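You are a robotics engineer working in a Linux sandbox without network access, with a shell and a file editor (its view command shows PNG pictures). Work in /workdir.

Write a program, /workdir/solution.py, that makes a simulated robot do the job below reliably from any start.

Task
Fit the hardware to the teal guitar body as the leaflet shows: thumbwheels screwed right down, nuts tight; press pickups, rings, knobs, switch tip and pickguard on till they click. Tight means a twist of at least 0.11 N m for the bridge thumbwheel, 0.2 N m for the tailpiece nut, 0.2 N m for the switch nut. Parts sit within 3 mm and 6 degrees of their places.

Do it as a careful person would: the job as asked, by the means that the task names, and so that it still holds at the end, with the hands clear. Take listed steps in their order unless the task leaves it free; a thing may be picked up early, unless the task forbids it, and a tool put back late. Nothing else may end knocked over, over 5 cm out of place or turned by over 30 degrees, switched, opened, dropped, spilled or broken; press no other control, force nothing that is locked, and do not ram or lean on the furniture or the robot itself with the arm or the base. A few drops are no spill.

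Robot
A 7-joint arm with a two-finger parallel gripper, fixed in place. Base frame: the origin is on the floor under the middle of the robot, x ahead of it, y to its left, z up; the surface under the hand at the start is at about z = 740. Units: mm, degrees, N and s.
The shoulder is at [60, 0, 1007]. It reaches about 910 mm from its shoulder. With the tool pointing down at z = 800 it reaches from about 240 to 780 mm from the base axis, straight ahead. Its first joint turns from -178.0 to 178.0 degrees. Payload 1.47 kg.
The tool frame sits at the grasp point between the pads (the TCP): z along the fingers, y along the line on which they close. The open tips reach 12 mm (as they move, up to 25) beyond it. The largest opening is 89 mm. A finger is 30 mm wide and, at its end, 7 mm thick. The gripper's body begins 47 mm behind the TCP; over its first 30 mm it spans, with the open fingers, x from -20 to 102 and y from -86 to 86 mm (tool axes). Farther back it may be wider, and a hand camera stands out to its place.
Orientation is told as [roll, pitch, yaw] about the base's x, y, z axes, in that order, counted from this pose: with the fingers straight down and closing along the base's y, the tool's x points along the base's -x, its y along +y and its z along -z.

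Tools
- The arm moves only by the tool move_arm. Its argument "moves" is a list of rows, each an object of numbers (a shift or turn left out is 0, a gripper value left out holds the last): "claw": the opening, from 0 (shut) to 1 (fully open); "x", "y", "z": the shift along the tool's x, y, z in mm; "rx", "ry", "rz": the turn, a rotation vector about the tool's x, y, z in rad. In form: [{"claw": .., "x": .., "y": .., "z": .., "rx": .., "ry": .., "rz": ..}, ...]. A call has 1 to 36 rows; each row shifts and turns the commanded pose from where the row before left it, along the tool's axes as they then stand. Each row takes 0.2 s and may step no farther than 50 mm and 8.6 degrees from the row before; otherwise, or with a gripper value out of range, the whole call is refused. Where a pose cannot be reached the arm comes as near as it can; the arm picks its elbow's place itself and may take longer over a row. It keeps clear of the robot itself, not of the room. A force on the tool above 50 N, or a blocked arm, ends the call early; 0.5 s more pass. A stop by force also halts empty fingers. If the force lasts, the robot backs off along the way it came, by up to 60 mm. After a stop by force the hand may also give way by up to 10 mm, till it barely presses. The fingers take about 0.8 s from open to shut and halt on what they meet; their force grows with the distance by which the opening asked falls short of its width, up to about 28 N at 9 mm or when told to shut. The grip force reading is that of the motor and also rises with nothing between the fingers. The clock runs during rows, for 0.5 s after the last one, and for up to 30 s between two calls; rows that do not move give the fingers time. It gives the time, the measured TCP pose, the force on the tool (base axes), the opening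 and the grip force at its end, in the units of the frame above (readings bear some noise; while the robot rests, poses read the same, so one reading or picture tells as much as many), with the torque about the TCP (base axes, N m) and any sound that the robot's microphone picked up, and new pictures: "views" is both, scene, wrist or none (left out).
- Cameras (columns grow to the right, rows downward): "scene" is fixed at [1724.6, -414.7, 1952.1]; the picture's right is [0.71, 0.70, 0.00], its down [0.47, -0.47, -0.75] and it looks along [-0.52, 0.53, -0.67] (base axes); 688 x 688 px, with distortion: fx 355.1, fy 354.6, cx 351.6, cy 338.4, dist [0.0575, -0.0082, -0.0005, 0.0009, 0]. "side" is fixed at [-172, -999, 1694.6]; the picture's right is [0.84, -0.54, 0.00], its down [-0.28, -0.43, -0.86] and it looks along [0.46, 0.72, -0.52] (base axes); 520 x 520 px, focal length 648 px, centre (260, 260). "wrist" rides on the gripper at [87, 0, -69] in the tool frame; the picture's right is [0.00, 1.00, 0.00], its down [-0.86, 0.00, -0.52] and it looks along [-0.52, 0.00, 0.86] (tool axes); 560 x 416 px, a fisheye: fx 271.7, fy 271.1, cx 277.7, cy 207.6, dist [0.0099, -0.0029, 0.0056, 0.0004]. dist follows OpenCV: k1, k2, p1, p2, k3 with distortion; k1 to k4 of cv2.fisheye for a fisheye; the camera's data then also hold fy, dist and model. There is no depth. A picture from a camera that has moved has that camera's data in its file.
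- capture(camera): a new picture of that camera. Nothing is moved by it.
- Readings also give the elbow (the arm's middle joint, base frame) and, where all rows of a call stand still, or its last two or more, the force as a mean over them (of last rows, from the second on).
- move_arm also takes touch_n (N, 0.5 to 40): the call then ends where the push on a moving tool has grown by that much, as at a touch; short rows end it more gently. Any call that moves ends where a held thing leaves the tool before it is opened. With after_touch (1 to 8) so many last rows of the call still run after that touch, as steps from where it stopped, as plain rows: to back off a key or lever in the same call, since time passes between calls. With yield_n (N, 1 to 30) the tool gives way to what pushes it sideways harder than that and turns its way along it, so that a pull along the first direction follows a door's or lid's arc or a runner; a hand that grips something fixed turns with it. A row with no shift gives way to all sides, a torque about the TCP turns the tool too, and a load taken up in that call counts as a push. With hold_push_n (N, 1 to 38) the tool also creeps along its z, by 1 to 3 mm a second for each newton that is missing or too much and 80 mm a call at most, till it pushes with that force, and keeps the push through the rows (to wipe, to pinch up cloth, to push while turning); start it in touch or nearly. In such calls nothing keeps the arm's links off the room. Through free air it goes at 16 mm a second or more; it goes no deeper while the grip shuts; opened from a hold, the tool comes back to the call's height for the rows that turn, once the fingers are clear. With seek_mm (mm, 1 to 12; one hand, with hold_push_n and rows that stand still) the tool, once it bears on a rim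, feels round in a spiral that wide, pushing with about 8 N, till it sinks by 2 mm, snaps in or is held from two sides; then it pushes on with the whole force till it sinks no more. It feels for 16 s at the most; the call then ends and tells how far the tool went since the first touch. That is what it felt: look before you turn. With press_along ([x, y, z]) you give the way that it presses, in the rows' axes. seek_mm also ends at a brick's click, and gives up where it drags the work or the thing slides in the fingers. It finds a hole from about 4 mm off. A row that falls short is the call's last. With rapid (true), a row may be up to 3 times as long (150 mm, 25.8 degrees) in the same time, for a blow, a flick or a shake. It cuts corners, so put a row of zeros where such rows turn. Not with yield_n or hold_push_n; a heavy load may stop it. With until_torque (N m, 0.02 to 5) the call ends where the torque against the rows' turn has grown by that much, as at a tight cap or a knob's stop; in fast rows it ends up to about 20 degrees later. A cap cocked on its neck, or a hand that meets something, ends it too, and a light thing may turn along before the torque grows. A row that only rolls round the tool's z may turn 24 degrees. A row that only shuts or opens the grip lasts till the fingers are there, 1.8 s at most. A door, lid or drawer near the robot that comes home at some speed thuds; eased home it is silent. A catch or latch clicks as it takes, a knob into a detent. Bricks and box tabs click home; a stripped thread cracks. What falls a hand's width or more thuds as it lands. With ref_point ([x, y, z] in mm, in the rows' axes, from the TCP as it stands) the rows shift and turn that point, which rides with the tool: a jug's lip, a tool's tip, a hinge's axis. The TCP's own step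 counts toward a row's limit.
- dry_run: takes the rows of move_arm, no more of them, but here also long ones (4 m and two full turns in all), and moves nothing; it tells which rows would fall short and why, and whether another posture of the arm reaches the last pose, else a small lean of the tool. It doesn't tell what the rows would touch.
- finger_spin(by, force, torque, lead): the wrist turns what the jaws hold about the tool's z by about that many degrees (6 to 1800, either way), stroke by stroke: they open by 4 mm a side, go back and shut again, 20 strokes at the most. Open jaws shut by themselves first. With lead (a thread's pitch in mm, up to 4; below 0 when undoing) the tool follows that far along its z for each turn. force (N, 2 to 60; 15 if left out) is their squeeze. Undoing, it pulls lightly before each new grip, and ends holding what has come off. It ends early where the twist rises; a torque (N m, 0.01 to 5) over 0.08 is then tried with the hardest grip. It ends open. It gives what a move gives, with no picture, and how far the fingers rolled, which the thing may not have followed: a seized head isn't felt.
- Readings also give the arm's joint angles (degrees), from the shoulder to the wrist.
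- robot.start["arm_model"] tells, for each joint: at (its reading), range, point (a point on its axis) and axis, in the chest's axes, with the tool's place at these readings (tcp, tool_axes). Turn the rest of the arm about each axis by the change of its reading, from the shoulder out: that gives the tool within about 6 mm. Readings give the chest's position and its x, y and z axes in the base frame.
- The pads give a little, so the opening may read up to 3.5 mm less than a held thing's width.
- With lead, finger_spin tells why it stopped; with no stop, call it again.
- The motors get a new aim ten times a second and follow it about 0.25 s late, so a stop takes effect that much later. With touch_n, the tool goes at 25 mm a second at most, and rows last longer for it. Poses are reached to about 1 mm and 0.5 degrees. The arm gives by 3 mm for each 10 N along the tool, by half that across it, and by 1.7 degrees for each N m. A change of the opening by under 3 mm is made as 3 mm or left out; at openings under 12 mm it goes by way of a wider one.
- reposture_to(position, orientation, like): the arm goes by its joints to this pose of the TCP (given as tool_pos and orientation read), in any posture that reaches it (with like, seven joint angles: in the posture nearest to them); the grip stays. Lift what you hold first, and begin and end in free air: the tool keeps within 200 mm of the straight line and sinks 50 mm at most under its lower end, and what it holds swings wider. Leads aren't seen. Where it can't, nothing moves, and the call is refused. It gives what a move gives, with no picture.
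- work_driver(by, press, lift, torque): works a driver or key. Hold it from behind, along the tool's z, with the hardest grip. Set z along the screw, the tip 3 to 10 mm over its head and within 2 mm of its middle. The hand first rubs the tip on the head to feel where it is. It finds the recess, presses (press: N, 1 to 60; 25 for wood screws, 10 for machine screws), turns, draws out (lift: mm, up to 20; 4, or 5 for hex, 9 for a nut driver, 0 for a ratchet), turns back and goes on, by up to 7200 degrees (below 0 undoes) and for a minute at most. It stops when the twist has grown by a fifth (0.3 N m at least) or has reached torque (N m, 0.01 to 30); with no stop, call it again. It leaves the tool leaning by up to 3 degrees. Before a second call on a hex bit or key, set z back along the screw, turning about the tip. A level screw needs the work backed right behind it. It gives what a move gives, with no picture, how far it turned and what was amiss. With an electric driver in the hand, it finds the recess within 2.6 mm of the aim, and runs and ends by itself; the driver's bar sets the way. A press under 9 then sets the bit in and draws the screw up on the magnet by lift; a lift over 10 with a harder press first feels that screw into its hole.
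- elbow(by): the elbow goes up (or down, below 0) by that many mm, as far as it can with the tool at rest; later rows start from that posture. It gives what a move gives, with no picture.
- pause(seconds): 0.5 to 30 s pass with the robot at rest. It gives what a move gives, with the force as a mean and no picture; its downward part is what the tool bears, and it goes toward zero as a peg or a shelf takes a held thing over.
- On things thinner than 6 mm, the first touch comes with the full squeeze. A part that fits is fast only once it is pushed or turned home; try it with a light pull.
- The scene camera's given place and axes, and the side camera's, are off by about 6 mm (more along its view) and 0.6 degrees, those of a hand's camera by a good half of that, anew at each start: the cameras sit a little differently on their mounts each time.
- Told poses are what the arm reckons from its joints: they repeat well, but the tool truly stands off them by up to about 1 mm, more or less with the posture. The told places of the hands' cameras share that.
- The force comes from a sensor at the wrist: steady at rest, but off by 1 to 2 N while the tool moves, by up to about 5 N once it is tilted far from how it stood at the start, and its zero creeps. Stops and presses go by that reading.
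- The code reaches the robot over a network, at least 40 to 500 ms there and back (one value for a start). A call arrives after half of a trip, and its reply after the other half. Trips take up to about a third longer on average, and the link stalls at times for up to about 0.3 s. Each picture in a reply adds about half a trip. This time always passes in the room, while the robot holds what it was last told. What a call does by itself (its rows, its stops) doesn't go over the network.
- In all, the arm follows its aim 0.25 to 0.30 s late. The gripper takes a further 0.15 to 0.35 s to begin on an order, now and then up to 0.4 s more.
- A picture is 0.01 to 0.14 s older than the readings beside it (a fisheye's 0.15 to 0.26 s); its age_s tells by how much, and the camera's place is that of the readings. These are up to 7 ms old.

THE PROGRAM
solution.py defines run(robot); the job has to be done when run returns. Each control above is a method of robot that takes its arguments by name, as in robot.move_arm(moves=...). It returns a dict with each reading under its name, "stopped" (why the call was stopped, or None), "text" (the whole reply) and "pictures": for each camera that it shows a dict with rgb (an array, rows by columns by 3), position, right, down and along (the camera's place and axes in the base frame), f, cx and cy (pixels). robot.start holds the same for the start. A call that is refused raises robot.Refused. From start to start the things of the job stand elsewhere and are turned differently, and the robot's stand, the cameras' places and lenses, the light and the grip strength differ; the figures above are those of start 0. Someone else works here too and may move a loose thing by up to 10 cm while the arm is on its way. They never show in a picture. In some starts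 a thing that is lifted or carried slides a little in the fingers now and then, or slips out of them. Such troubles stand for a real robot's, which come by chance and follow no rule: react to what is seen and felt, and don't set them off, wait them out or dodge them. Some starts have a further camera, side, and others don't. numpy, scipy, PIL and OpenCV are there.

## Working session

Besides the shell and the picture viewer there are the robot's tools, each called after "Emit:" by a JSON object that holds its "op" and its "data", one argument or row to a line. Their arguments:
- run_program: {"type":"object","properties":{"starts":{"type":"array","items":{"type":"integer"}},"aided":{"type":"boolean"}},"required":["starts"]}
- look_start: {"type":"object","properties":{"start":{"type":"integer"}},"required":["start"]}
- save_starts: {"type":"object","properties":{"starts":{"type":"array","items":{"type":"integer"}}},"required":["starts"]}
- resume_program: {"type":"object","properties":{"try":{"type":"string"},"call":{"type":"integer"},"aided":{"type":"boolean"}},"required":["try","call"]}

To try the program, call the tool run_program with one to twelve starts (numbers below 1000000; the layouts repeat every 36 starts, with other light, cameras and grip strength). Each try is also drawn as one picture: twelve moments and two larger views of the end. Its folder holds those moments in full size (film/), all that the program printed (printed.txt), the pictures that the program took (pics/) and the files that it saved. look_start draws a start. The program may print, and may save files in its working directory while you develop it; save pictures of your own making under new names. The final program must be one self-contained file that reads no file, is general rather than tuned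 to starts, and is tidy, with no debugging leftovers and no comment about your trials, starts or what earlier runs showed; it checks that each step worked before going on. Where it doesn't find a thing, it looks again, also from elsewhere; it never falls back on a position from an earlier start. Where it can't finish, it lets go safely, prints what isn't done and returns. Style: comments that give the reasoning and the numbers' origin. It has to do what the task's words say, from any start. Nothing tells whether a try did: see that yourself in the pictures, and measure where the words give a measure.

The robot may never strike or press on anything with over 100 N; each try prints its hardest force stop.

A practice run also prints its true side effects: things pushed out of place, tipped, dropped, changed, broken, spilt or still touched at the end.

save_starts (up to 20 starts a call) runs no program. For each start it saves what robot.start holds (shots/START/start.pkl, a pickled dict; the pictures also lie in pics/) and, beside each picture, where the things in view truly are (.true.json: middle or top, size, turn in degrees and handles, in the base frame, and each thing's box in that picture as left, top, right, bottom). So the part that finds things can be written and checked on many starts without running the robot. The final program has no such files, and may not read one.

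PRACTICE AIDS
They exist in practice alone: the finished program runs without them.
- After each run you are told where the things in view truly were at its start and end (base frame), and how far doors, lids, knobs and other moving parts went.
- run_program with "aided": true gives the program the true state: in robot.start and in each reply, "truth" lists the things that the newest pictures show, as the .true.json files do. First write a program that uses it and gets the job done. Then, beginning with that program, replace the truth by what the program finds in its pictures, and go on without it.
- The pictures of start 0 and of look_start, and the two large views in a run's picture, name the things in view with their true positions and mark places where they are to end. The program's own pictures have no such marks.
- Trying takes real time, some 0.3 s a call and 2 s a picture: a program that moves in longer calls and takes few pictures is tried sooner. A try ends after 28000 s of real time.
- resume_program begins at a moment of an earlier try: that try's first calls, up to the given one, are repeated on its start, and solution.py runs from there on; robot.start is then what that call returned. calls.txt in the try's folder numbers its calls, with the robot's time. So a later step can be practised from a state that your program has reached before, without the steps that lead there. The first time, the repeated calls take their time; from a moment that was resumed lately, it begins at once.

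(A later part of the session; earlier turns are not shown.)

```bash
cd /workdir/dev; cat p6_grasp.py p7_find.py
```

```text
from p5_arm import *

# Where the pads may bear: closing axis (None: any diameter), width, and two corners of the middle plane.
# The holds along z serve only to move a part that lies on its side.
HOLDS = {
    "thumbwheel": [(None, 22, (0, 0, 0), (0, 0, 8)), (Z, 8, (-7, -7, 4), (7, 7, 4))],
    "tailpiece nut": [(None, 25, (0, 0, 4.5), (0, 0, 13)), (Z, 13, (-5, -5, 6.5), (5, 5, 6.5))],
    "switch nut": [(None, 26, (0, 0, 0), (0, 0, 8.8)), (Z, 8.8, (-9, -9, 4.4), (9, 9, 4.4))],
    "knob": [(None, 22, (0, 0, 0), (0, 0, 15)), (Z, 18.6, (-5, -5, 9.3), (5, 5, 9.3))],
    "switch tip": [(None, 12, (0, 0, 0), (0, 0, 16)), (Z, 20, (-2, -2, 10), (2, 2, 10))],
    "tailpiece": [(Y, 20, (-26, 0, 0), (26, 0, 13)), (Y, 20, (-52, 0, 0), (52, 0, 7)), (Z, 16.3, (-22, -6, 8.1), (22, 6, 8.1))],
    "bridge": [(Y, 14, (-44, 0, 0), (44, 0, 11)), (Z, 12.5, (-44, -7, 6.2), (44, 7, 6.2))],
    "bridge pickup": [(Y, 38, (-32, 0, 3), (32, 0, 24)), (X, 70, (0, -16, 3), (0, 16, 24))],
    "middle pickup": [(Y, 18, (-32, 0, 3), (32, 0, 24)), (X, 70, (0, -6, 3), (0, 6, 24))],
    "neck pickup": [(Y, 38, (-32, 0, 3), (32, 0, 24)), (X, 70, (0, -16, 3), (0, 16, 24))],
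    "ring": [(Y, 50.3, (-41, 0, 1), (41, 0, 8.5)), (X, 82.3, (0, -25, 1), (0, 25, 8.5))],
    "control plate": [(Y, 32, (-86, 0, 0), (86, 0, 3))],
    "pickguard": [(Y, 41.5, (-29, 0, 0), (35, 0, 3))],
}
# Thin parts that lie on stilts, far out: the hand may also cant about their length, which adds reach.
STILTS = {"control plate": 8, "pickguard": 12}
SIDES = np.arange(-14, 14.1, 1.0)   # shifts of a grasp along the tool's x that are tried


class Grasp:
    """A way to hold a part: the tool's pose G in the part's frame, and the two faces that the pads may bear on."""

    def __init__(self, G, width, faces, handicap=0.0, play=0.0):
        self.G, self.width, self.faces, self.handicap, self.play = G, width, faces, handicap, play

    def room(self, P, points, play):
        """For each of the SIDES, how far the hand must draw back (below 0) to clear the points, with the part at P."""
        x, y, z = apply(inv(P @ self.G), points).T
        shut, wide = self.width / 2, min(self.width + play, WIDEST) / 2
        y, tip, room = np.abs(y), max(finger_reach(2 * shut), finger_reach(2 * wide)), np.zeros(len(SIDES))
        # Fingertips, their ribs, two pairs of links, the body, and the camera and wrist, each with a margin.
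        for x0, x1, y0, y1, front in ((-16, 16, shut - 0.5, wide + 8, tip + 1), (-12, 12, shut, wide + 14.5, tip - 15),
                                      (-19, 19, -1, wide + 28, tip - 33), (-23, 23, -1, wide + 44, -25),
                                      (-24, 106, -1, 88, -42), (-50, 125, -1, 88, -74)):
            near = (y > y0) & (y < y1) & (z < front) & (x > x0 + SIDES[0]) & (x < x1 + SIDES[-1])
            across = x[near] - SIDES[:, None]
            room = np.minimum(room, np.where((across > x0) & (across < x1), z[near] - front, 0).min(1, initial=0))
        return room

    def holds(self, sides=0.0, room=0.0):
        """How deep the part reaches in between both pads, and a cost that prefers a deep, central hold."""
        x, _, z = np.moveaxis(apply(inv(self.G), self.faces), -1, 0)
        x, z = x - np.reshape(sides, (-1, 1, 1)), z - np.reshape(room, (-1, 1, 1))
        depth = np.minimum(finger_reach(self.width) - z, 15 - np.abs(x))
        bite, on = np.maximum(depth.max(2).min(1), 0.01), (depth > 0) + 1e-9
        x_on, z_on = (np.average(a, (1, 2), on) for a in (x, z))
        return bite, 6 / bite + (np.hypot(x_on - x.mean((1, 2)), z_on - z.mean((1, 2))) + 0.5 * np.abs(x_on)) / 20

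    def best(self, room, play):
        """The best of the shifted and drawn back grasps, its bite and its cost."""
        bite, cost = self.holds(SIDES, room)
        k = cost.argmin()
        return Grasp(self.G @ pose((SIDES[k], 0, room[k])), self.width, self.faces, self.handicap, play), bite[k], cost[k]

    def slant(self, *poses):
        """The cost of leaning the hand, with the part at each of the poses."""
        return self.handicap + sum((np.degrees(np.arccos(np.clip(-P[2, :3] @ self.G[:3, 2], -1, 1))) / 40) ** 2 for P in poses)


def grasps(kind, P, leans):
    """All ways to turn the hand to a part that lies at P, each as deep as is of use."""
    up = P[:3, :3].T @ Z
    for number, (axis, width, low, high) in enumerate(HOLDS[kind]):
        low, high = np.array(low, float), np.array(high, float)
        lines = [np.linspace(a, b, min(int(b - a) + 1, 44 if b - a > 40 else 12)) for a, b in zip(low, high)]
        patch = np.stack(np.meshgrid(*lines), -1).reshape(-1, 3)
        if axis is None:
            level = unit(np.cross(Z, up)) if abs(up[2]) < 0.995 else X
            closings = [turn(Z, a) @ level for a in range(0, 360, 15)]
        else:
            closings = [axis, -axis]
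        slides = [s for s in (0, -20, 20, -40, 40, -60, 60) if abs(s) <= high[0] - 10 or s == 0]
        for closing in (c for c in closings if abs(c @ up) < 0.6):
            faces = np.array([patch + closing * width / 2, patch - closing * width / 2])
            straight = -Z if abs(closing[2]) < 0.5 else Y
            for lean, cant in itertools.product(leans, (0, -5, 5, -10, 10) if kind in STILTS else (0,)):
                R = turn(X, cant) @ np.c_[np.cross(closing, straight), closing, straight] @ turn(Y, lean)
                for slide in slides if R[:, 2] @ up < -0.28 else ():
                    middle = (low + high) / 2 + slide * X
                    near = faces[:, np.abs((patch - middle) @ R[:, 0]) < 15]
                    depth = min(((near - middle) @ R[:, 2]).max() + 2, 14)
                    yield Grasp(pose(middle + (depth - finger_reach(width)) * R[:, 2], R), width, faces, abs(cant) / 5 + number / 5)
from p6_grasp import *

BENCH, MAT, TRAY, TOP = 740.0, 744.0, 748.0, 784.0
COLOURS = {"thumbwheel": "pale", "tailpiece nut": "gold", "switch nut": "plain", "knob": "plain",
           "switch tip": "orange", "tailpiece": "gold", "bridge": "pale gold", "bridge pickup": "plain",
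           "middle pickup": "pale", "neck pickup": "gold", "ring": "cream", "control plate": "pale", "pickguard": "pale"}
COUNTS = {"thumbwheel": 2, "tailpiece nut": 2, "knob": 3, "ring": 2}
# How a part may lie: turns about its own x (the long axis, or a diameter) from upright.
RESTS = {"thumbwheel": (0, 20, 40, 65, 90), "switch nut": (0, 20, 40, 65, 90),
         "tailpiece nut": (0, 20, 40, 65, 90, 115, 155, 180), "knob": (0, 20, 40, 70, 90, 110, 155, 180),
         "switch tip": (0, 70, 90, 110, 180), "ring": (0, 12), "control plate": (0,), "pickguard": (0, 180),
         "middle pickup": (0, 20, 70, 90, 110, 180)}
ROUND = ("thumbwheel", "switch nut", "tailpiece nut", "knob", "switch tip")
# These look the same from above and below, but go on one way up only.
TWO_FACED = ("thumbwheel", "switch nut", "ring")
Part = collections.namedtuple("Part", "kind T quality hue merit")


@functools.lru_cache(None)
def lies(kind):
    """Orientations to try, so close together that no corner moves by over 4.5 mm between two."""
    radius = np.linalg.norm(SHAPES[kind].points[:, :2], axis=1).max()
    found = []
    for tilt in RESTS.get(kind, (0, 15, 90, 180)):
        count = 20 * np.sin(np.radians(tilt)) + 1 if kind in ROUND else 2 * np.pi * radius / 4.5
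        half = kind not in ROUND + ("control plate", "pickguard") and tilt % 180 == 0
        yaws = np.linspace(0, 180 if half else 360, int(count / (1 + half)), endpoint=False)
        found += [turn(Z, yaw) @ turn(X, tilt) for yaw in yaws]
    return found


def turned_over(kind, T):
    """The pose in which a part fills the same space, upside down."""
    return T @ pose(2 * SHAPES[kind].middle * (0, 1, 1), turn(X, 180))


def judge(pics, kind, found, floors=None):
    """A fit as a Part: its edges must show, its inside must have the part's colour, and it must rest on a floor."""
    core, hues, darkest = apply(found.T, SHAPES[kind].core), [], 1.0
    for pic in pics:
        pixels = pic.project(core)
        tint = pic.sample(pic.tint, pixels)[pic.clear(core, pixels)]
        if len(tint):
            hues += list(share(COLOURS[kind], tint))
            darkest = min(darkest, np.percentile(tint[:, 2], 25))
    hue = float(np.mean(hues)) if hues else 0.0
    if COLOURS[kind] == "plain":
        # Black parts mirror the lamp and may look grey, but not from all sides.
        hue *= 0.6 + 0.4 * ramp(darkest, -0.6, -1.3)
    merit = found.evidence * hue ** 2
    if floors is not None:
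        foot = apply(found.T, SHAPES[kind].points)[:, 2].min()
        merit *= 0.2 + 0.8 * ramp(max(min(floors) - foot, foot - max(floors)), 5, 2)
    return Part(kind, found.T, found.quality, hue, merit)


def refit(pics, kind, T, floors=None):
    """The part, fitted from a pose that is right to some 4 mm and 10 degrees."""
    return judge(pics, kind, fit(pics, SHAPES[kind], T, (4, 3, 2, 2), (4, 4, 4, 10, 10, 10)), floors)


def search(pics, kind, spot, floors, radius=8, keep=6):
    """Fits of a part that lies near a spot, the best first."""
    shape = SHAPES[kind]
    steps = np.arange(-radius, radius + 0.1, 2.0)
    shifts = np.stack(np.meshgrid(steps, steps, np.subtract(floors, floors[0])), -1).reshape(-1, 3)
    centre, views = np.r_[spot[:2], floors[0] + 8], []
    for pic in pics:
        hue = share(COLOURS[kind], pic.tint)
        edges = pic.grain * (0.3 + 0.7 * cv2.dilate(hue, np.ones((5, 5))))
        moved = np.round(pic.project(centre + shifts) - pic.project(centre)) @ (1, 560)
        views.append((pic, hue.ravel(), edges.ravel(), moved.astype(int)[:, None]))
    seeds = []
    for R in lies(kind):
        T = pose(np.r_[spot[:2] - (R @ shape.middle)[:2], floors[0] - (shape.points @ R[2]).min()], R)
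        fits_edges = fits_hue = 0
        for pic, hue, edges, moved in views:
            shown = shape.facing(apply(inv(T), pic.camera[:3, 3]))
            index = shown[::len(shown) // 70 + 1]
            points = shape.points[index]
            pixels, ahead, core = np.split(pic.project(apply(T, np.r_[points, points + 0.1 * shape.spans[index], shape.core[:30]])),
                                           [len(index), 2 * len(index)])
            along = np.conj((unit(ahead - pixels) @ (1, 1j)) ** 2).astype(np.complex64)
            at = lambda p: (np.round(p) @ (1, 560)).astype(int) + moved
            fits_edges -= (edges.take(at(pixels), mode="clip") @ along).real * np.linalg.norm(shape.spans[shown], axis=1).sum() ** 0.5 / len(index)
            fits_hue += hue.take(at(core), mode="clip").mean(1)
        score = fits_edges * fits_hue ** 2
        seeds.append((score.max(), shifted(T, shifts[score.argmax()])))
    seeds.sort(key=lambda seed: -seed[0])
    tilts = [round(T[2, 2], 2) for _, T in seeds]
    seeds = [T for k, (_, T) in enumerate(seeds) if k < keep or tilts[:k].count(tilts[k]) < keep // 3]
    parts = [refit(pics, kind, T, floors) for T in seeds]
    # A fit can lock on to a neighbouring edge, so the best one is shaken and fitted again.
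    if max(part.quality * part.hue for part in parts) < 0.25:
        keep = 0
    for step in np.random.default_rng(0).normal(size=(2 * keep, 6)) * (2, 2, 3, 0.1, 0.1, 0.05):
        parts.append(refit(pics, kind, nudged(max(parts, key=lambda part: part.merit).T, step), floors))
    return sorted(parts, key=lambda part: -part.merit)


def dotted(pics, kind, T):
    """How strongly a pickup's row of poles shows on the face that is its top at T; None if no picture shows that face."""
    shown = []
    for pic, y, z in itertools.product(pics, (0,) if kind == "middle pickup" else (-9, 9), (26.6, 27.1, 27.6, 28.1, 28.6)):
        row = apply(T, [(x, y, z) for x in range(-30, 31, 5)])
        if unit(pic.camera[:3, 3] - row[6]) @ T[:3, 2] > 0.15:
            light = pic.sample(pic.tint, pic.project(row))[:, 2]
            shown.append(abs(np.median(light[1::2] - (light[:-1:2] + light[2::2]) / 2)))
    return max(shown, default=None)


def footings(kind, floors):
    """Heights that a part's lowest point may have over these floors."""
    return np.unique(np.add.outer(floors, (0, STILTS.get(kind, 0))))


CELL = 2.0
GRID = np.stack(np.meshgrid(np.arange(250, 900, CELL), np.arange(-640, 640, CELL), indexing="ij"), -1)


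def cells(points):
    """Column and row of points in the bench's maps."""
    return (np.asarray(points)[..., 1::-1] - GRID[0, 0, ::-1]) / CELL


def read(chart, point):
    """A map's value at a point."""
    return chart[tuple(np.clip(np.round(cells(point)[::-1]).astype(int), 0, np.subtract(chart.shape, 1)))]


def patch(diameter):
    size = 2 * round(diameter / CELL / 2) + 1
    return cv2.getStructuringElement(cv2.MORPH_ELLIPSE, (size, size))


def opened(mask, kernel):
    return cv2.morphologyEx(cv2.morphologyEx(mask.astype(np.uint8), cv2.MORPH_CLOSE, patch(4)), cv2.MORPH_OPEN, kernel)


def regions(mask):
    labels, count = ndimage.label(mask)
    return [labels == k + 1 for k in range(count)]


def zones(maps):
    """Three maps: what stands above the bench, the big pale things among that, and where loose parts are looked for."""
    raised = opened((maps["wood"] < 0.5) | (maps["felt"] > 0.2) | (maps["cream"] > 0.6), np.ones((49, 49), np.uint8))
    felt = opened(maps["felt"] > 0.5, patch(20))
    taken = cv2.morphologyEx((maps["teal"] > 0.5).astype(np.uint8), cv2.MORPH_CLOSE, patch(70))
    bulky = np.zeros_like(taken)
    for region in regions(raised):
        if felt[region].mean() < 0.4:
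            taken |= cv2.dilate(region.astype(np.uint8), patch(4)) & (1 - cv2.dilate(felt, patch(80)))
    for region in regions(opened(maps["plain"] > 0.5, patch(12))):
        if region.sum() * CELL ** 2 > 7500:
            bulky |= opened(ndimage.binary_fill_holes(region), patch(36))
    return raised, bulky, (1 - (taken | cv2.dilate(bulky, patch(20)))) * (GRID[..., 0] < 820) * (np.linalg.norm(GRID, axis=2) < 910)


def mosaic(pics, height, colours):
    """For each colour a map of the bench: its mean share in the pictures, laid out on a level."""
    points = np.dstack([GRID, np.broadcast_to(height, GRID.shape[:2])])
    maps, count = {c: np.zeros(GRID.shape[:2], np.float32) for c in colours}, np.zeros(GRID.shape[:2], np.float32)
    for pic in pics:
        rays = pic.camera[:3, 3] - points
        seen = np.hypot(rays[..., 0], rays[..., 1]) < 1.3 * rays[..., 2]
        pixels = pic.project(points[seen])
        clear = pic.clear(points[seen], pixels)
        seen[seen] = clear
        tint, weight = pic.sample(pic.tint, pixels[clear]), (300 / np.linalg.norm(rays[seen], axis=1)) ** 3
        count[seen] += weight
        for colour in colours:
            maps[colour][seen] += weight * share(colour, tint)
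    return {c: m / np.maximum(count, 1e-3) for c, m in maps.items()}, count > 0


def paint(chart, shape, T, value=None):
    """Raises a map, under each piece of a shape, to the value (or else to the piece's top)."""
    for solid in shape.solids:
        corners = apply(T, solid.corners)
        mask = np.zeros(chart.shape, np.uint8)
        cv2.fillConvexPoly(mask, cv2.convexHull(np.round(cells(corners)).astype(np.int32)), 1)
        np.maximum(chart, corners[:, 2].max() if value is None else value, out=chart, where=mask > 0)
    return chart


def likely_spots(chart, kind, count):
    """Where a colour map shows a patch of about the part's outline, with other colours round it."""
    best = np.full(chart.shape, -1.0)
    for yaw in (0,) if kind in ROUND else range(0, 180, 10):
        mask = paint(np.zeros((101, 101)), SHAPES[kind], pose(np.r_[GRID[50, 50], 0], turn(Z, yaw)), 1)
        rim = cv2.dilate(mask, patch(14)) - cv2.dilate(mask, patch(4))
        best = np.maximum(best, cv2.filter2D(chart, -1, mask / mask.sum() - 0.8 * rim / rim.sum()))
    spots = []
    while len(spots) < count and best.max() > 0.18:
        spots.append(GRID[np.unravel_index(best.argmax(), best.shape)])
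        best[np.linalg.norm(GRID - spots[-1], axis=2) < (16 if kind in ROUND else 25)] = 0
    return spots


def best_views(pics, point, count=4):
    near = sorted(pics, key=lambda pic: np.linalg.norm(pic.camera[:3, 3] - point))
    around = point + rect(30, 30, 0)
    return [pic for pic in near if pic.clear(around, pic.project(around)).all()][:count]


def overlap(a, b):
    core = apply(inv(b.T) @ a.T, SHAPES[a.kind].core)
    return np.mean(np.max([s.depth(core) for s in SHAPES[b.kind].solids], 0) > -2) > 0.2


# Large parts are told first and wiped from the maps; parts that look alike compete in one round.
ROUNDS = (("control plate", "pickguard", "neck pickup", "ring"), ("tailpiece", "bridge pickup", "middle pickup", "bridge"), ROUND)


def identify(pics, maps, free, wanted, floors, known=()):
    """Finds up to wanted[kind] parts in the cells that are free, other than the known ones."""
    parts = []
    for kinds in ROUNDS:
        rivals = []
        for kind in (k for k in kinds if wanted.get(k)):
            for spot in likely_spots(maps[COLOURS[kind]] * free, kind, wanted[kind] + (7 if kind in ROUND else 4)):
                views = best_views(pics, np.r_[spot, floors[-1]])
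                if len(views) > 1:
                    rivals.append(search(views, kind, spot, footings(kind, floors), keep=3)[0])
        for part in sorted(rivals, key=lambda part: -part.merit * part.quality ** 2):
            if (part.quality > 0.42 and part.hue > 0.4 and sum(p.kind == part.kind for p in parts) < wanted[part.kind]
                    and not any(overlap(part, p) or overlap(p, part) for p in [*parts, *known])):
                parts.append(part)
                free = free * (1 - cv2.dilate(paint(np.zeros(free.shape), SHAPES[part.kind], part.T, 1), patch(4)))
    return parts
```

```bash
cd /workdir/dev; cat p8_scene.py harness.py stress.py replay.py lg.sh
```

```text
from p7_find import *

# The outline of the body's top in its own frame (neck towards -y), traced from close pictures.
OUTLINE = np.array([
    (-104, 167), (-128, 140), (-140, 90), (-133, 31), (-117, -28), (-113, -80), (-115, -124), (-107, -150), (-98, -160),
    (-68, -148), (-46, -153), (-30, -193), (-27, -194), (-25, -134), (27, -134), (28, -194), (47, -164), (68, -166),
    (88, -190), (106, -183), (117, -137), (102, -46), (102, -23), (123, 49), (130, 87), (128, 116), (116, 147),
    (92, 170), (60, 182), (6, 189), (-52, 185), (-81, 178)], float)
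STRAP_BUTTON = Shape([block(14, 18, -30, -12, (0, 196))])
BOX = 822.0   # rim of the box beside the trays


def outline_map(chart, B, value, corner=(0, 0)):
    points = cells(apply(B, np.c_[OUTLINE, 0 * OUTLINE[:, 0]])) - corner
    return cv2.fillPoly(chart, [np.round(points).astype(np.int32)], value)


def match_body(pics):
    """A rough pose of the body: its outline, less the bare wood of the cavities, laid over the teal."""
    maps, seen = mosaic(pics, TOP, ["teal"])
    chart, best = (maps["teal"] - 0.4) * seen, (0, None)
    for yaw in range(-180, 180, 3):
        B = pose(np.r_[GRID[115, 115], TOP], turn(Z, yaw))
        mask = outline_map(np.zeros((231, 231), np.float32), B, 1)
        for y, w in CAVITIES:
            cv2.fillConvexPoly(mask, np.round(cells(apply(B, rect(71, w, 0, (0, y))))).astype(np.int32), -1)
        score = cv2.filter2D(chart.astype(np.float32), -1, mask, borderType=cv2.BORDER_CONSTANT)
        if score.max() > best[0]:
            best = score.max(), pose(np.r_[GRID[np.unravel_index(score.argmax(), score.shape)], TOP], B[:3, :3])
    # Half of the top in view scores some 6000.
    return best[1] if best[0] > 2500 else None


def middle(part):
    return apply(part.T, SHAPES[part.kind].middle)


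def flat(T, centre):
    """The pose, turned upright about a point of its own."""
    R = align(T[:3, 2], Z) @ T[:3, :3]
    return pose(apply(T, centre) - R @ centre, R)


class Scene:
    """What is known of the bench: the body, the parts on it, the loose parts and the lie of the land."""

    def __init__(self, arm):
        self.arm, self.B = arm, None
        self.fitted, self.loose = [], []
        self.land = np.full(GRID.shape[:2], BENCH)
        self.stale = True   # whether things may lie where they haven't been seen
        self.bumps = []   # (shape, pose) of fingertips that met something unforeseen

    def assembly(self):
        return [(SHAPES[kind], self.B @ D) for kind, D in self.fitted]

    def find_body(self):
        """Finds the body by its colour, then by its posts and cavities; the first time, these also place the camera."""
        arm, first = self.arm, self.B is None
        pics = [arm.look()] if first else []
        if first:
            # The bench between the robot and the work is bare: its wood is the reference for all colours.
            bare = np.dstack([GRID[10:85:3, 195:445:3], np.full((25, 84), BENCH)])
            arm.eye.wood = np.median(log_colour(pics[0].sample(pics[0].rgb, pics[0].project(bare))), (0, 1))
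        for y in (0, 0, 200, -200):
            if y or not pics:
                pics = arm.orbit(np.array((520, y, BENCH)), 260)
            rough = match_body(pics)
            if rough is not None:
                pics = arm.orbit(apply(rough, (-35, 30, 0)), 125, (-135, -45, 45, 135))
                if self.fit_body(pics, [rough, match_body(pics)], first):
                    return
            pics = []
        raise Trouble("the body isn't found")

    def fit_body(self, pics, guesses, calibrate):
        eye, tries = self.arm.eye, []
        for B, shift in itertools.product([B for B in guesses if B is not None], [(0, 0, 0), *rect(10, 10, 0)]):
            if calibrate:
                eye.mount = MOUNT
            others = [(SHAPES[kind], B @ D) for kind, D in self.fitted]
            found = fit(pics, BODY, shifted(B, shift), (14, 10, 8, 6, 4, 3, 2, 2), (20, 20, 0.2, 0.3, 0.3, 10),
                        others=others, eye=eye if calibrate else None)
            tries.append((found, eye.mount))
        found, eye.mount = max(tries, key=lambda t: t[0].quality)
        note("body", found.T, found.quality, eye.mount)
        if found.quality > 0.45:
            self.B = found.T
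        return found.quality > 0.45

    def follow_body(self, pics, others=()):
        """The body lies loose: checks that it is still there, and takes up small shifts."""
        found = fit(pics, BODY, self.B, (6, 4, 3, 2, 2), (3, 3, 0.05, 0.05, 0.05, 0.5), others=self.assembly() + list(others))
        note("follow", inv(self.B) @ found.T, found.quality)
        if found.quality > 0.33:
            self.B = found.T
        return found.quality > 0.33

    def survey(self, wanted, look_number=0):
        """Pictures of the whole bench from above, and the wanted parts in them; each new look is from elsewhere."""
        arm, pics = self.arm, []
        dx, dy = [(0, 0), (40, -50), (-40, 50)][look_number % 3]
        for x, y in ((430, -330), (630, -330), (430, 0), (575, 0), (430, 330), (630, 330)):
            pics += arm.orbit(np.array((x + dx * (x < 500), self.B[1, 3] + y + dy * np.sign(y), BENCH + 5)), 215)
        if not self.follow_body(pics[6:12]):
            self.find_body()
        colours = set(COLOURS.values()) | {"wood", "teal", "felt"}
        maps, _ = mosaic(pics, TRAY + 4, colours)
        raised, bulky, free = zones(maps)
        self.chart_land(raised, bulky)
        # What still lies as it was last seen is kept: a close look has told more of it than these pictures do.
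        self.loose = [part for part in self.loose if self.still_there(pics, part)]
        for part in self.loose:
            free = free * (1 - cv2.dilate(paint(np.zeros(free.shape), SHAPES[part.kind], part.T, 1), patch(4)))
        missing = wanted - collections.Counter(part.kind for part in self.loose)
        self.loose[:0] = identify(pics, maps, free, missing, (BENCH, MAT, TRAY), self.loose)
        self.stale = False
        # What has slipped out of the hand may lie on the mat, on the body or in a cavity, or across posts and fitted parts.
        fitted = [Part(kind, self.B @ D, 1, 1, 1) for kind, D in self.fitted]
        top = outline_map(np.zeros(GRID.shape[:2]), self.B, 1)
        for area, floors in (((self.land == MAT) * (1 - top), (MAT,)), (top, np.add(TOP, (-12, 0, 4))), (top, np.add(TOP, (10, 16, 22)))):
            missing = wanted - collections.Counter(part.kind for part in self.loose)
            if missing:
                for part in (p for p in fitted + self.loose if p.kind in missing):
                    area = area * (1 - paint(np.zeros(area.shape), SHAPES[part.kind], part.T, 1))
                maps, _ = mosaic(pics, np.median(floors) + 5, {COLOURS[kind] for kind in missing})
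                self.loose[:0] = identify(pics, maps, area, missing, floors, fitted + self.loose)
        note("survey", *[f"\n    {p.kind} {middle(p).round().tolist()} tilt {angle(p.T[:3, 2], Z):.0f} q {p.quality:.2f} {p.hue:.2f}" for p in self.loose], "missing", dict(wanted - collections.Counter(p.kind for p in self.loose)))

    @staticmethod
    def still_there(pics, part):
        found = refit(best_views(pics, middle(part)), part.kind, part.T)
        return found.quality > 0.45 and gap(found.T, part.T)[0] < 3

    def chart_land(self, raised, bulky):
        x, y = np.moveaxis(GRID - self.B[:2, 3], -1, 0)
        # The body's cork mat ends 20 mm beyond it. Round a tray's felt runs a wooden rim, 5 mm wide.
        land = np.where(cv2.dilate(raised, patch(4)) > 0, MAT, BENCH)
        land[cv2.dilate(raised * (np.abs(y) > 222), patch(12)) > 0] = TRAY
        leaflet = (bulky > 0) & (x > 140) & (np.abs(y) < 330)
        land[(cv2.morphologyEx(bulky, cv2.MORPH_CLOSE, patch(100)) > 0) & (np.abs(y) > 330)] = BOX
        if leaflet.any():
            # The leaflet leans back by 1 in 4 from its foot.
            foot = x[leaflet].min() - 4
            sides = y[leaflet & (x < foot + 35)]
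            behind = (x > foot) & (y > sides.min() - 6) & (y < sides.max() + 6)
            land[behind] = BENCH + 4 * (x[behind] - foot)
        self.land = land
        self.arm.tall = np.dstack([GRID, land])[::3, ::3][land[::3, ::3] > CRUISE]

    def heights(self, skip=None):
        """A height map of the bench with all that is on it."""
        chart = outline_map(self.land.copy(), self.B, TOP)
        for y, w in CAVITIES:
            cv2.fillConvexPoly(chart, np.round(cells(apply(self.B, rect(67, w - 4, 0, (0, y))))).astype(np.int32), TOP - 12)
        loose = [(SHAPES[p.kind], p.T) for p in self.loose if p is not skip]
        for shape, T in [(BODY, self.B), (STRAP_BUTTON, self.B)] + self.assembly() + loose + self.bumps:
            paint(chart, shape, T)
        return chart

    def obstacles(self, point, skip=None):
        """Points of the height map round a place: all within reach of the fingers, fewer farther out."""
        points = np.dstack([GRID, self.heights(skip)])
        distance = np.abs(GRID - point[:2]).max(2)
        points_far = points[::4, ::4][(distance[::4, ::4] > 75) & (distance[::4, ::4] < 280)]
        return np.r_[points[distance <= 75], points_far]

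    def clearing(self):
        """The roomiest place on the bare bench in front of the robot."""
        room = np.minimum(ndimage.distance_transform_edt(self.heights() < BENCH + 1) * CELL, 110)
        score = room - 0.15 * np.linalg.norm((GRID - (400, 0)) * (6, 1), axis=2)
        return np.r_[GRID[np.unravel_index(score.argmax(), score.shape)], BENCH]

    def close_look(self, part):
        """The part's pose from close by, or None if it isn't there any more."""
        point, kind = middle(part), part.kind
        pics = self.arm.orbit(point)
        foot = apply(part.T, SHAPES[kind].points)[:, 2].min()
        floors = footings(kind, (BENCH, MAT, TRAY)) if foot < TOP - 18 else np.add(foot, (-4, 0, 4))
        known = refit(pics, kind, part.T, floors)
        best = max(search(pics, kind, point, floors, radius=10) + [known], key=lambda p: p.merit)
        note("close", kind, best.T, best.quality, best.hue, "known", known.quality, known.hue)
        # Upright faces of metal mirror the bench and lose their colour, so clear edges alone bear out a known pose.
        if known.quality > max(0.55, best.quality):
            best = known
        elif best.quality < 0.33 or best.hue < 0.35:
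            return None
        T, flipped = best.T, turned_over(kind, best.T)
        if kind.endswith("pickup"):
            # Top and bottom have much the same outline, but only the top has poles. A bare face reads under 0.07.
            note("dots", dotted(pics, kind, T), dotted(pics, kind, flipped))
            T = max((T, flipped), key=lambda U: dotted(pics, kind, U) or 0.07)
        elif kind in TWO_FACED:
            T = max((T, flipped), key=lambda U: U[:3, 2] @ part.T[:3, 2])
        return best._replace(T=T)
"development harness: logs notes and calls"
import os; os.environ['OMP_NUM_THREADS']=os.environ['OPENBLAS_NUM_THREADS']='1'
import sys, time, pickle, traceback, fcntl, resource
from p9_job import *
import p8_scene
cv2.setNumThreads(1)
np.set_printoptions(precision=2,suppress=True,linewidth=250)
def show(T): return np.r_[T[:3,3],Rotation.from_matrix(T[:3,:3]).as_euler('xyz',degrees=True)]
def fmt(t):
    if isinstance(t,np.ndarray) and t.shape==(4,4): return '('+' '.join('%.1f'%v for v in show(t))+')'
    if isinstance(t,np.ndarray): return '['+' '.join('%.1f'%v for v in t.ravel())+']'
    if isinstance(t,(float,np.floating)): return '%.2f'%t
    return str(t)
NAMES={'bridge':'guitar bridge','thumbwheel':'bridge thumbwheel','ring':'pickup ring','knob':'dome knob'}
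def truth_of(tap,kind=None,last=18):
    out={}
    for tr in tap.truths[-last:]:
        for t in tr:
            if kind is None or t['name']==NAMES.get(kind,kind): out[(t['name'],)+tuple(np.round(np.array(t['centre'])/3))]=t
    return list(out.values())
def brief(ts): return '; '.join('%s tilt %s'%([round(v) for v in t['centre']],t.get('tilt')) for t in ts)
def record(job,tap,what,k0,before,**more):
    with open('rec.pkl','ab') as f: pickle.dump(dict(what=what,n=tap.n,shots=tap.shots[k0:],before=before,truth=truth_of(tap,None,len(tap.shots)-k0),**more),f)
def tapped(job,tap):
    "records surveys and close looks for replay"
    sc=job.scene; survey,close=sc.survey,sc.close_look
    def small():
        d=state(job); d.pop('land'); d.pop('tall'); d.pop('offsets'); return d
    def s2(wanted,*a):
        k0,b=len(tap.shots),small(); survey(wanted,*a); record(job,tap,'survey',k0,b,wanted=dict(wanted),after=small(),kind=job.kind)
        if job.kind: note('truth',job.kind,brief(truth_of(tap,job.kind)))
    def c2(part,*a):
        k0,b=len(tap.shots),small(); r=close(part,*a); record(job,tap,'close',k0,b,part=tuple(part),result=r and tuple(r))
        ts=sorted(truth_of(tap,part.kind,3),key=lambda t:np.linalg.norm(t['centre']-middle(r or part)))[:1]
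        if ts and (not r or np.linalg.norm(ts[0]['centre']-middle(r))>2.5 or abs((ts[0].get('tilt') or 0)-angle(r.T[:3,2],Z))>6): note('  MISMATCH',brief(ts),r and (middle(r).round(),round(angle(r.T[:3,2],Z))))
        return r
    sc.survey,sc.close_look=s2,c2
class Tap:
    "counts and logs the robot's calls"
    def __init__(s,robot,log): s.r=robot; s.start=robot.start; s.Refused=robot.Refused; s.n=0; s.t=0; s.log=log; s.last=robot.start; s.truth=robot.start.get('truth'); s.shots=[]; s.truths=[]; s.all=open('all.txt','w',buffering=1)
    def __getattr__(s,name):
        def f(**kw):
            try: r=getattr(s.r,name)(**kw)
            except s.Refused as e: print(f'#{s.n} {name} REFUSED {e}',file=s.log); raise
            s.n+=1; s.t=r.get('time_s',s.t)
            if name=='capture':
                s.truth=r.get('truth'); s.shots.append((list(r['pictures']['wrist']['position']),s.last['grip_width'])); s.truths=s.truths[-17:]+[s.truth or []]; return r
            s.last=r
            print(f"#{s.n} t{s.t:.0f} {name} n={len(kw.get('moves',()))} {' '.join(f'{k}={v}' for k,v in kw.items() if k not in ('moves','position','orientation','like','press_along'))} p={fmt(np.array(r['tool_pos']))} o={fmt(np.array(r['orientation']))} F={fmt(np.array(r['force']))} w={r['grip_width']} {str(r['stopped'] or '')[:60]}",file=s.all)
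            extra=[l for l in r['text'].split('\n') if l and not l.startswith(('time_s','tool_pos','orientation','force','mean force','torque','grip','joint','elbow','chest','truth','stops so far')) and 'as was asked' not in l and 'shut on nothing' not in l]
            if extra: print(f"#{s.n} t{s.t:.0f} {name} p={fmt(np.array(r['tool_pos']))} F={fmt(np.array(r['force']))} w={r['grip_width']}",' | '.join(extra)[:260].replace('; the commanded pose is now the measured one',''),file=s.log)
            return r
        return f
def begin(robot):
    log=open('log.txt','w',buffering=1); tap=Tap(robot,log); t0=time.time()
    def hook(*a):
        if a[0]=='=====': save(a[-1],tap); a=a[:-1]+('real %.0f cpu %.0f MB %d'%(time.time()-t0,time.process_time(),resource.getrusage(0).ru_maxrss//1024),)
        if a[0]=='hand':
            T=a[-1]; m=apply(T,SHAPES[a[1]].middle); near=sorted(tap.truth or [],key=lambda t:np.linalg.norm(t['centre']-m))
            a=a[:-1]+((np.array(near[0]['centre'])-m,near[0]['tilt']) if near and np.linalg.norm(near[0]['centre']-m)<25 else ())
        print(f'#{tap.n} t{tap.t:.0f}',*map(fmt,a),file=log)
    NOTES.append(hook)
    return tap,log
def state(job):
    sc=job.scene
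    return dict(mount=job.arm.eye.mount,wood=job.arm.eye.wood,offsets=job.arm.offsets[-20:],B=sc.B,fitted=list(sc.fitted),loose=[tuple(p) for p in sc.loose],land=sc.land.astype('float16'),tall=job.arm.tall)
def save(job,tap): pickle.dump(state(job),open(f'state{tap.n:04d}.pkl','wb'))
def restore(job,path):
    d=pickle.load(open(path,'rb')); sc=job.scene; a=job.arm
    a.eye.mount,a.eye.wood,a.offsets,sc.B,sc.fitted,sc.land,a.tall=d['mount'],d['wood'],d['offsets'],d['B'],d['fitted'],d['land'].astype(float),d['tall']; sc.loose=[Part(*p) for p in d['loose']]
def start_number(): return int(os.getcwd().split('start')[-1].split('_')[0])
def runpic(run,n,state,width=88.8):
    import json
    d=json.load(open(f'/workdir/runs/{run}/pics/{n:03d}_wrist.json')); d['rgb']=cv2.imread(f'/workdir/runs/{run}/pics/{n:03d}_wrist.png')[...,::-1]
    eye=Eye(); eye.mount,eye.wood=state['mount'],state['wood']; return Picture(d,width,eye)
"every part is dropped once on its way; wheels and tailpiece nuts aren't spun"
from harness import *
class Stress(Job):
    def put_on(self,seat,D):
        arm,rng=self.arm,self.rng
        if self.todrop:
            self.todrop-=1
            goal=self.scene.B@shifted(D,(seat.entry+10-D[2,3])*Z)@inv(self.H); r=rng.random(); claw=float(min(1,(arm.width+10)/89))
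            if r<0.08: arm.shift(rng.uniform(0,50)*Z); rows=[{'claw':claw}]
            elif r<0.75:
                f=rng.random(); a,b=arm.T,goal
                T=pose(a[:3,3]*(1-f)+b[:3,3]*f,a[:3,:3] if f<.5 else b[:3,:3]); T=arm.raised(T,CRUISE); arm.travel(T)
                step=(unit((b-a)[:3,3]*(1,1,0))*rng.uniform(5,30))@arm.T[:3,:3]; row=dict(zip('xyz',step.tolist()))
                rows=[row,dict(row,claw=claw),row,row]
            else: arm.travel(shifted(goal,rng.uniform(0,30)*Z)); rows=[{'claw':claw}]
            arm.let_go(); arm.call('move_arm',moves=rows+[{}]*6)
            note('DROP',seat.kind,round(r,2),arm.T[:3,3]); raise Slip('dropped on purpose')
        super().put_on(seat,D)
    def screw(self,seat):
        if seat.kind=='switch nut': return super().screw(seat)
        if self.arm.held: self.release(8); self.withdraw()
        part,above=self.inspect(seat); at=apply(self.scene.B,(*seat.at,10))
        ts=[t for t in truth_of(self.tap,seat.kind,3) if np.linalg.norm((t['centre']-at)[:2])<4]; note('nospin',brief(ts))
        if not ts: raise Trouble('nothing between the fingers')
        if ts[0]['tilt']>90: self.turn_down(seat,"doesn't get tight")
        return True
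def run(robot,drops=1,flip=(),only=None):
    tap,log=begin(robot); sys.stdout=log
    job=Stress(tap); job.tap=tap; job.rng=np.random.default_rng(start_number()); tapped(job,tap); sc=job.scene
    STEPS[3]=STEPS[3]._replace(z=14.3,on=14.3); fails=[]
    sc.find_body()
    for i,seat in enumerate(STEPS):
        if only and i not in only: continue
        note('=====',seat.kind,job); job.todrop=drops
        try:
            if i in flip:
                p=job.locate(seat.kind); sc.loose[0]=p._replace(T=turned_over(p.kind,p.T)); job.todrop=0; note('FLIPPED')
            job.fit_part(seat)
            if seat.how=='screw' and seat.kind!='switch nut': sc.fitted[-1]=(seat.kind,seat_pose(seat,seat.on))
        except Trouble as e:
            note('FAILED',seat.kind,e); fails.append(seat.kind)
            try:
                job.clear_hand()
                if sc.stale: sc.survey(collections.Counter({seat.kind:1}),0)
                known=[middle(p) for p in sc.loose]+[apply(sc.B@D,SHAPES[k].middle) for k,D in sc.fitted]
                for t in truth_of(tap,seat.kind):
                    if t['centre'][2]>700 and (not known or cdist([t['centre']],known).min()>4):
                        k0=len(tap.shots); job.arm.orbit(np.array(t['centre'])); record(job,tap,'lost',k0,state(job),kind=seat.kind,at=t); note('lost at',brief([t]))
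            except Trouble as e: note('no look',e)
        except Exception: traceback.print_exc(file=log); fails.append('CRASH '+seat.kind)
    try: job.park()
    except Trouble as e: note('park',e)
    note('END',fails)
"offline access to recorded surveys and close looks"
from harness import *
import json, glob
@functools.lru_cache(4)
def index(run):
    f=f'/workdir/runs/{run}/index.pkl'
    if os.path.exists(f): return pickle.load(open(f,'rb'))
    ix={}
    for j in sorted(glob.glob(f'/workdir/runs/{run}/pics/*_wrist.json'),key=lambda s:int(os.path.basename(s).split('_')[0])):
        d=json.load(open(j)); ix.setdefault(tuple(np.round(d['position'],1)),[]).append(j)
    pickle.dump(ix,open(f,'wb')); return ix
@functools.lru_cache(3)
def recs(run):
    out=[]
    with open(f'/workdir/runs/{run}/rec.pkl','rb') as f:
        while True:
            try: out.append(pickle.load(f))
            except EOFError: return out
def num(j): return int(os.path.basename(j).split('_')[0])
def files(run,r):
    ix=index(run); c=[ix[tuple(np.round(p,1))] for p,w in r['shots']]
    sure=[num(x[0]) for x in c if len(x)==1]; ref=np.median(sure) if sure else r['n']
    return [min(x,key=lambda j:abs(num(j)-ref)) for x in c]
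def pictures(run,r):
    eye=Eye(); eye.mount,eye.wood=r['before']['mount'],r['before']['wood']; out=[]
    for j,(p,w) in zip(files(run,r),r['shots']):
        d=json.load(open(j)); d['rgb']=cv2.imread(j[:-4]+'png')[...,::-1]; out.append(Picture(d,w,eye))
    return out
def crop(pic,point,mm=35,size=300,parts=()):
    c=pic.project(np.array(point,float)); r=mm*272/np.linalg.norm(pic.camera[:3,3]-point); k=size/(2*r)
    M=np.array([[k,0,size/2-k*c[0]],[0,k,size/2-k*c[1]]]); im=cv2.warpAffine(np.ascontiguousarray(pic.rgb[...,::-1]),M,(size,size),flags=cv2.INTER_CUBIC)
    for kind,T in parts:
        s=SHAPES[kind]; i=s.seen_from(apply(inv(T),pic.camera[:3,3]))
        for u in pic.project(apply(T,s.points[i])): cv2.circle(im,tuple(np.round(M@np.r_[u,1]).astype(int)),1,(0,0,255),-1)
    return im
def label(im,t): cv2.putText(im,t,(3,14),0,0.45,(0,0,0),3); cv2.putText(im,t,(3,14),0,0.45,(255,255,255),1); return im
def sheet(ims,name,cols=4):
    ims=list(ims); ims+=[np.zeros_like(ims[0])]*(-len(ims)%cols)
    cv2.imwrite(f'/workdir/v/{name}.png',np.vstack([np.hstack(ims[i:i+cols]) for i in range(0,len(ims),cols)]))
def nearest(r,kind,point):
    ts=[t for t in r['truth'] if t['name']==NAMES.get(kind,kind)]
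    return min(ts,key=lambda t:np.linalg.norm(np.array(t['centre'])-point),default=None)
RUNS=[os.path.basename(d) for d in sorted(glob.glob('/workdir/runs/021_*'))]
#!/bin/bash
# lg.sh run from to : compact log between call numbers
awk -v a=${2:-0} -v b=${3:-99999} '/^#/{n=substr($1,2)+0} n>=a&&n<=b' /workdir/runs/$1/log.txt | grep -vE '^    |trying again| spin |follow \(-?0\.. -?0\.. .* 0\.[5-9]' | sed 's/-0\.0 /0 /g; s/ 0\.0 / 0 /g' | cut -c1-${W:-210}
```

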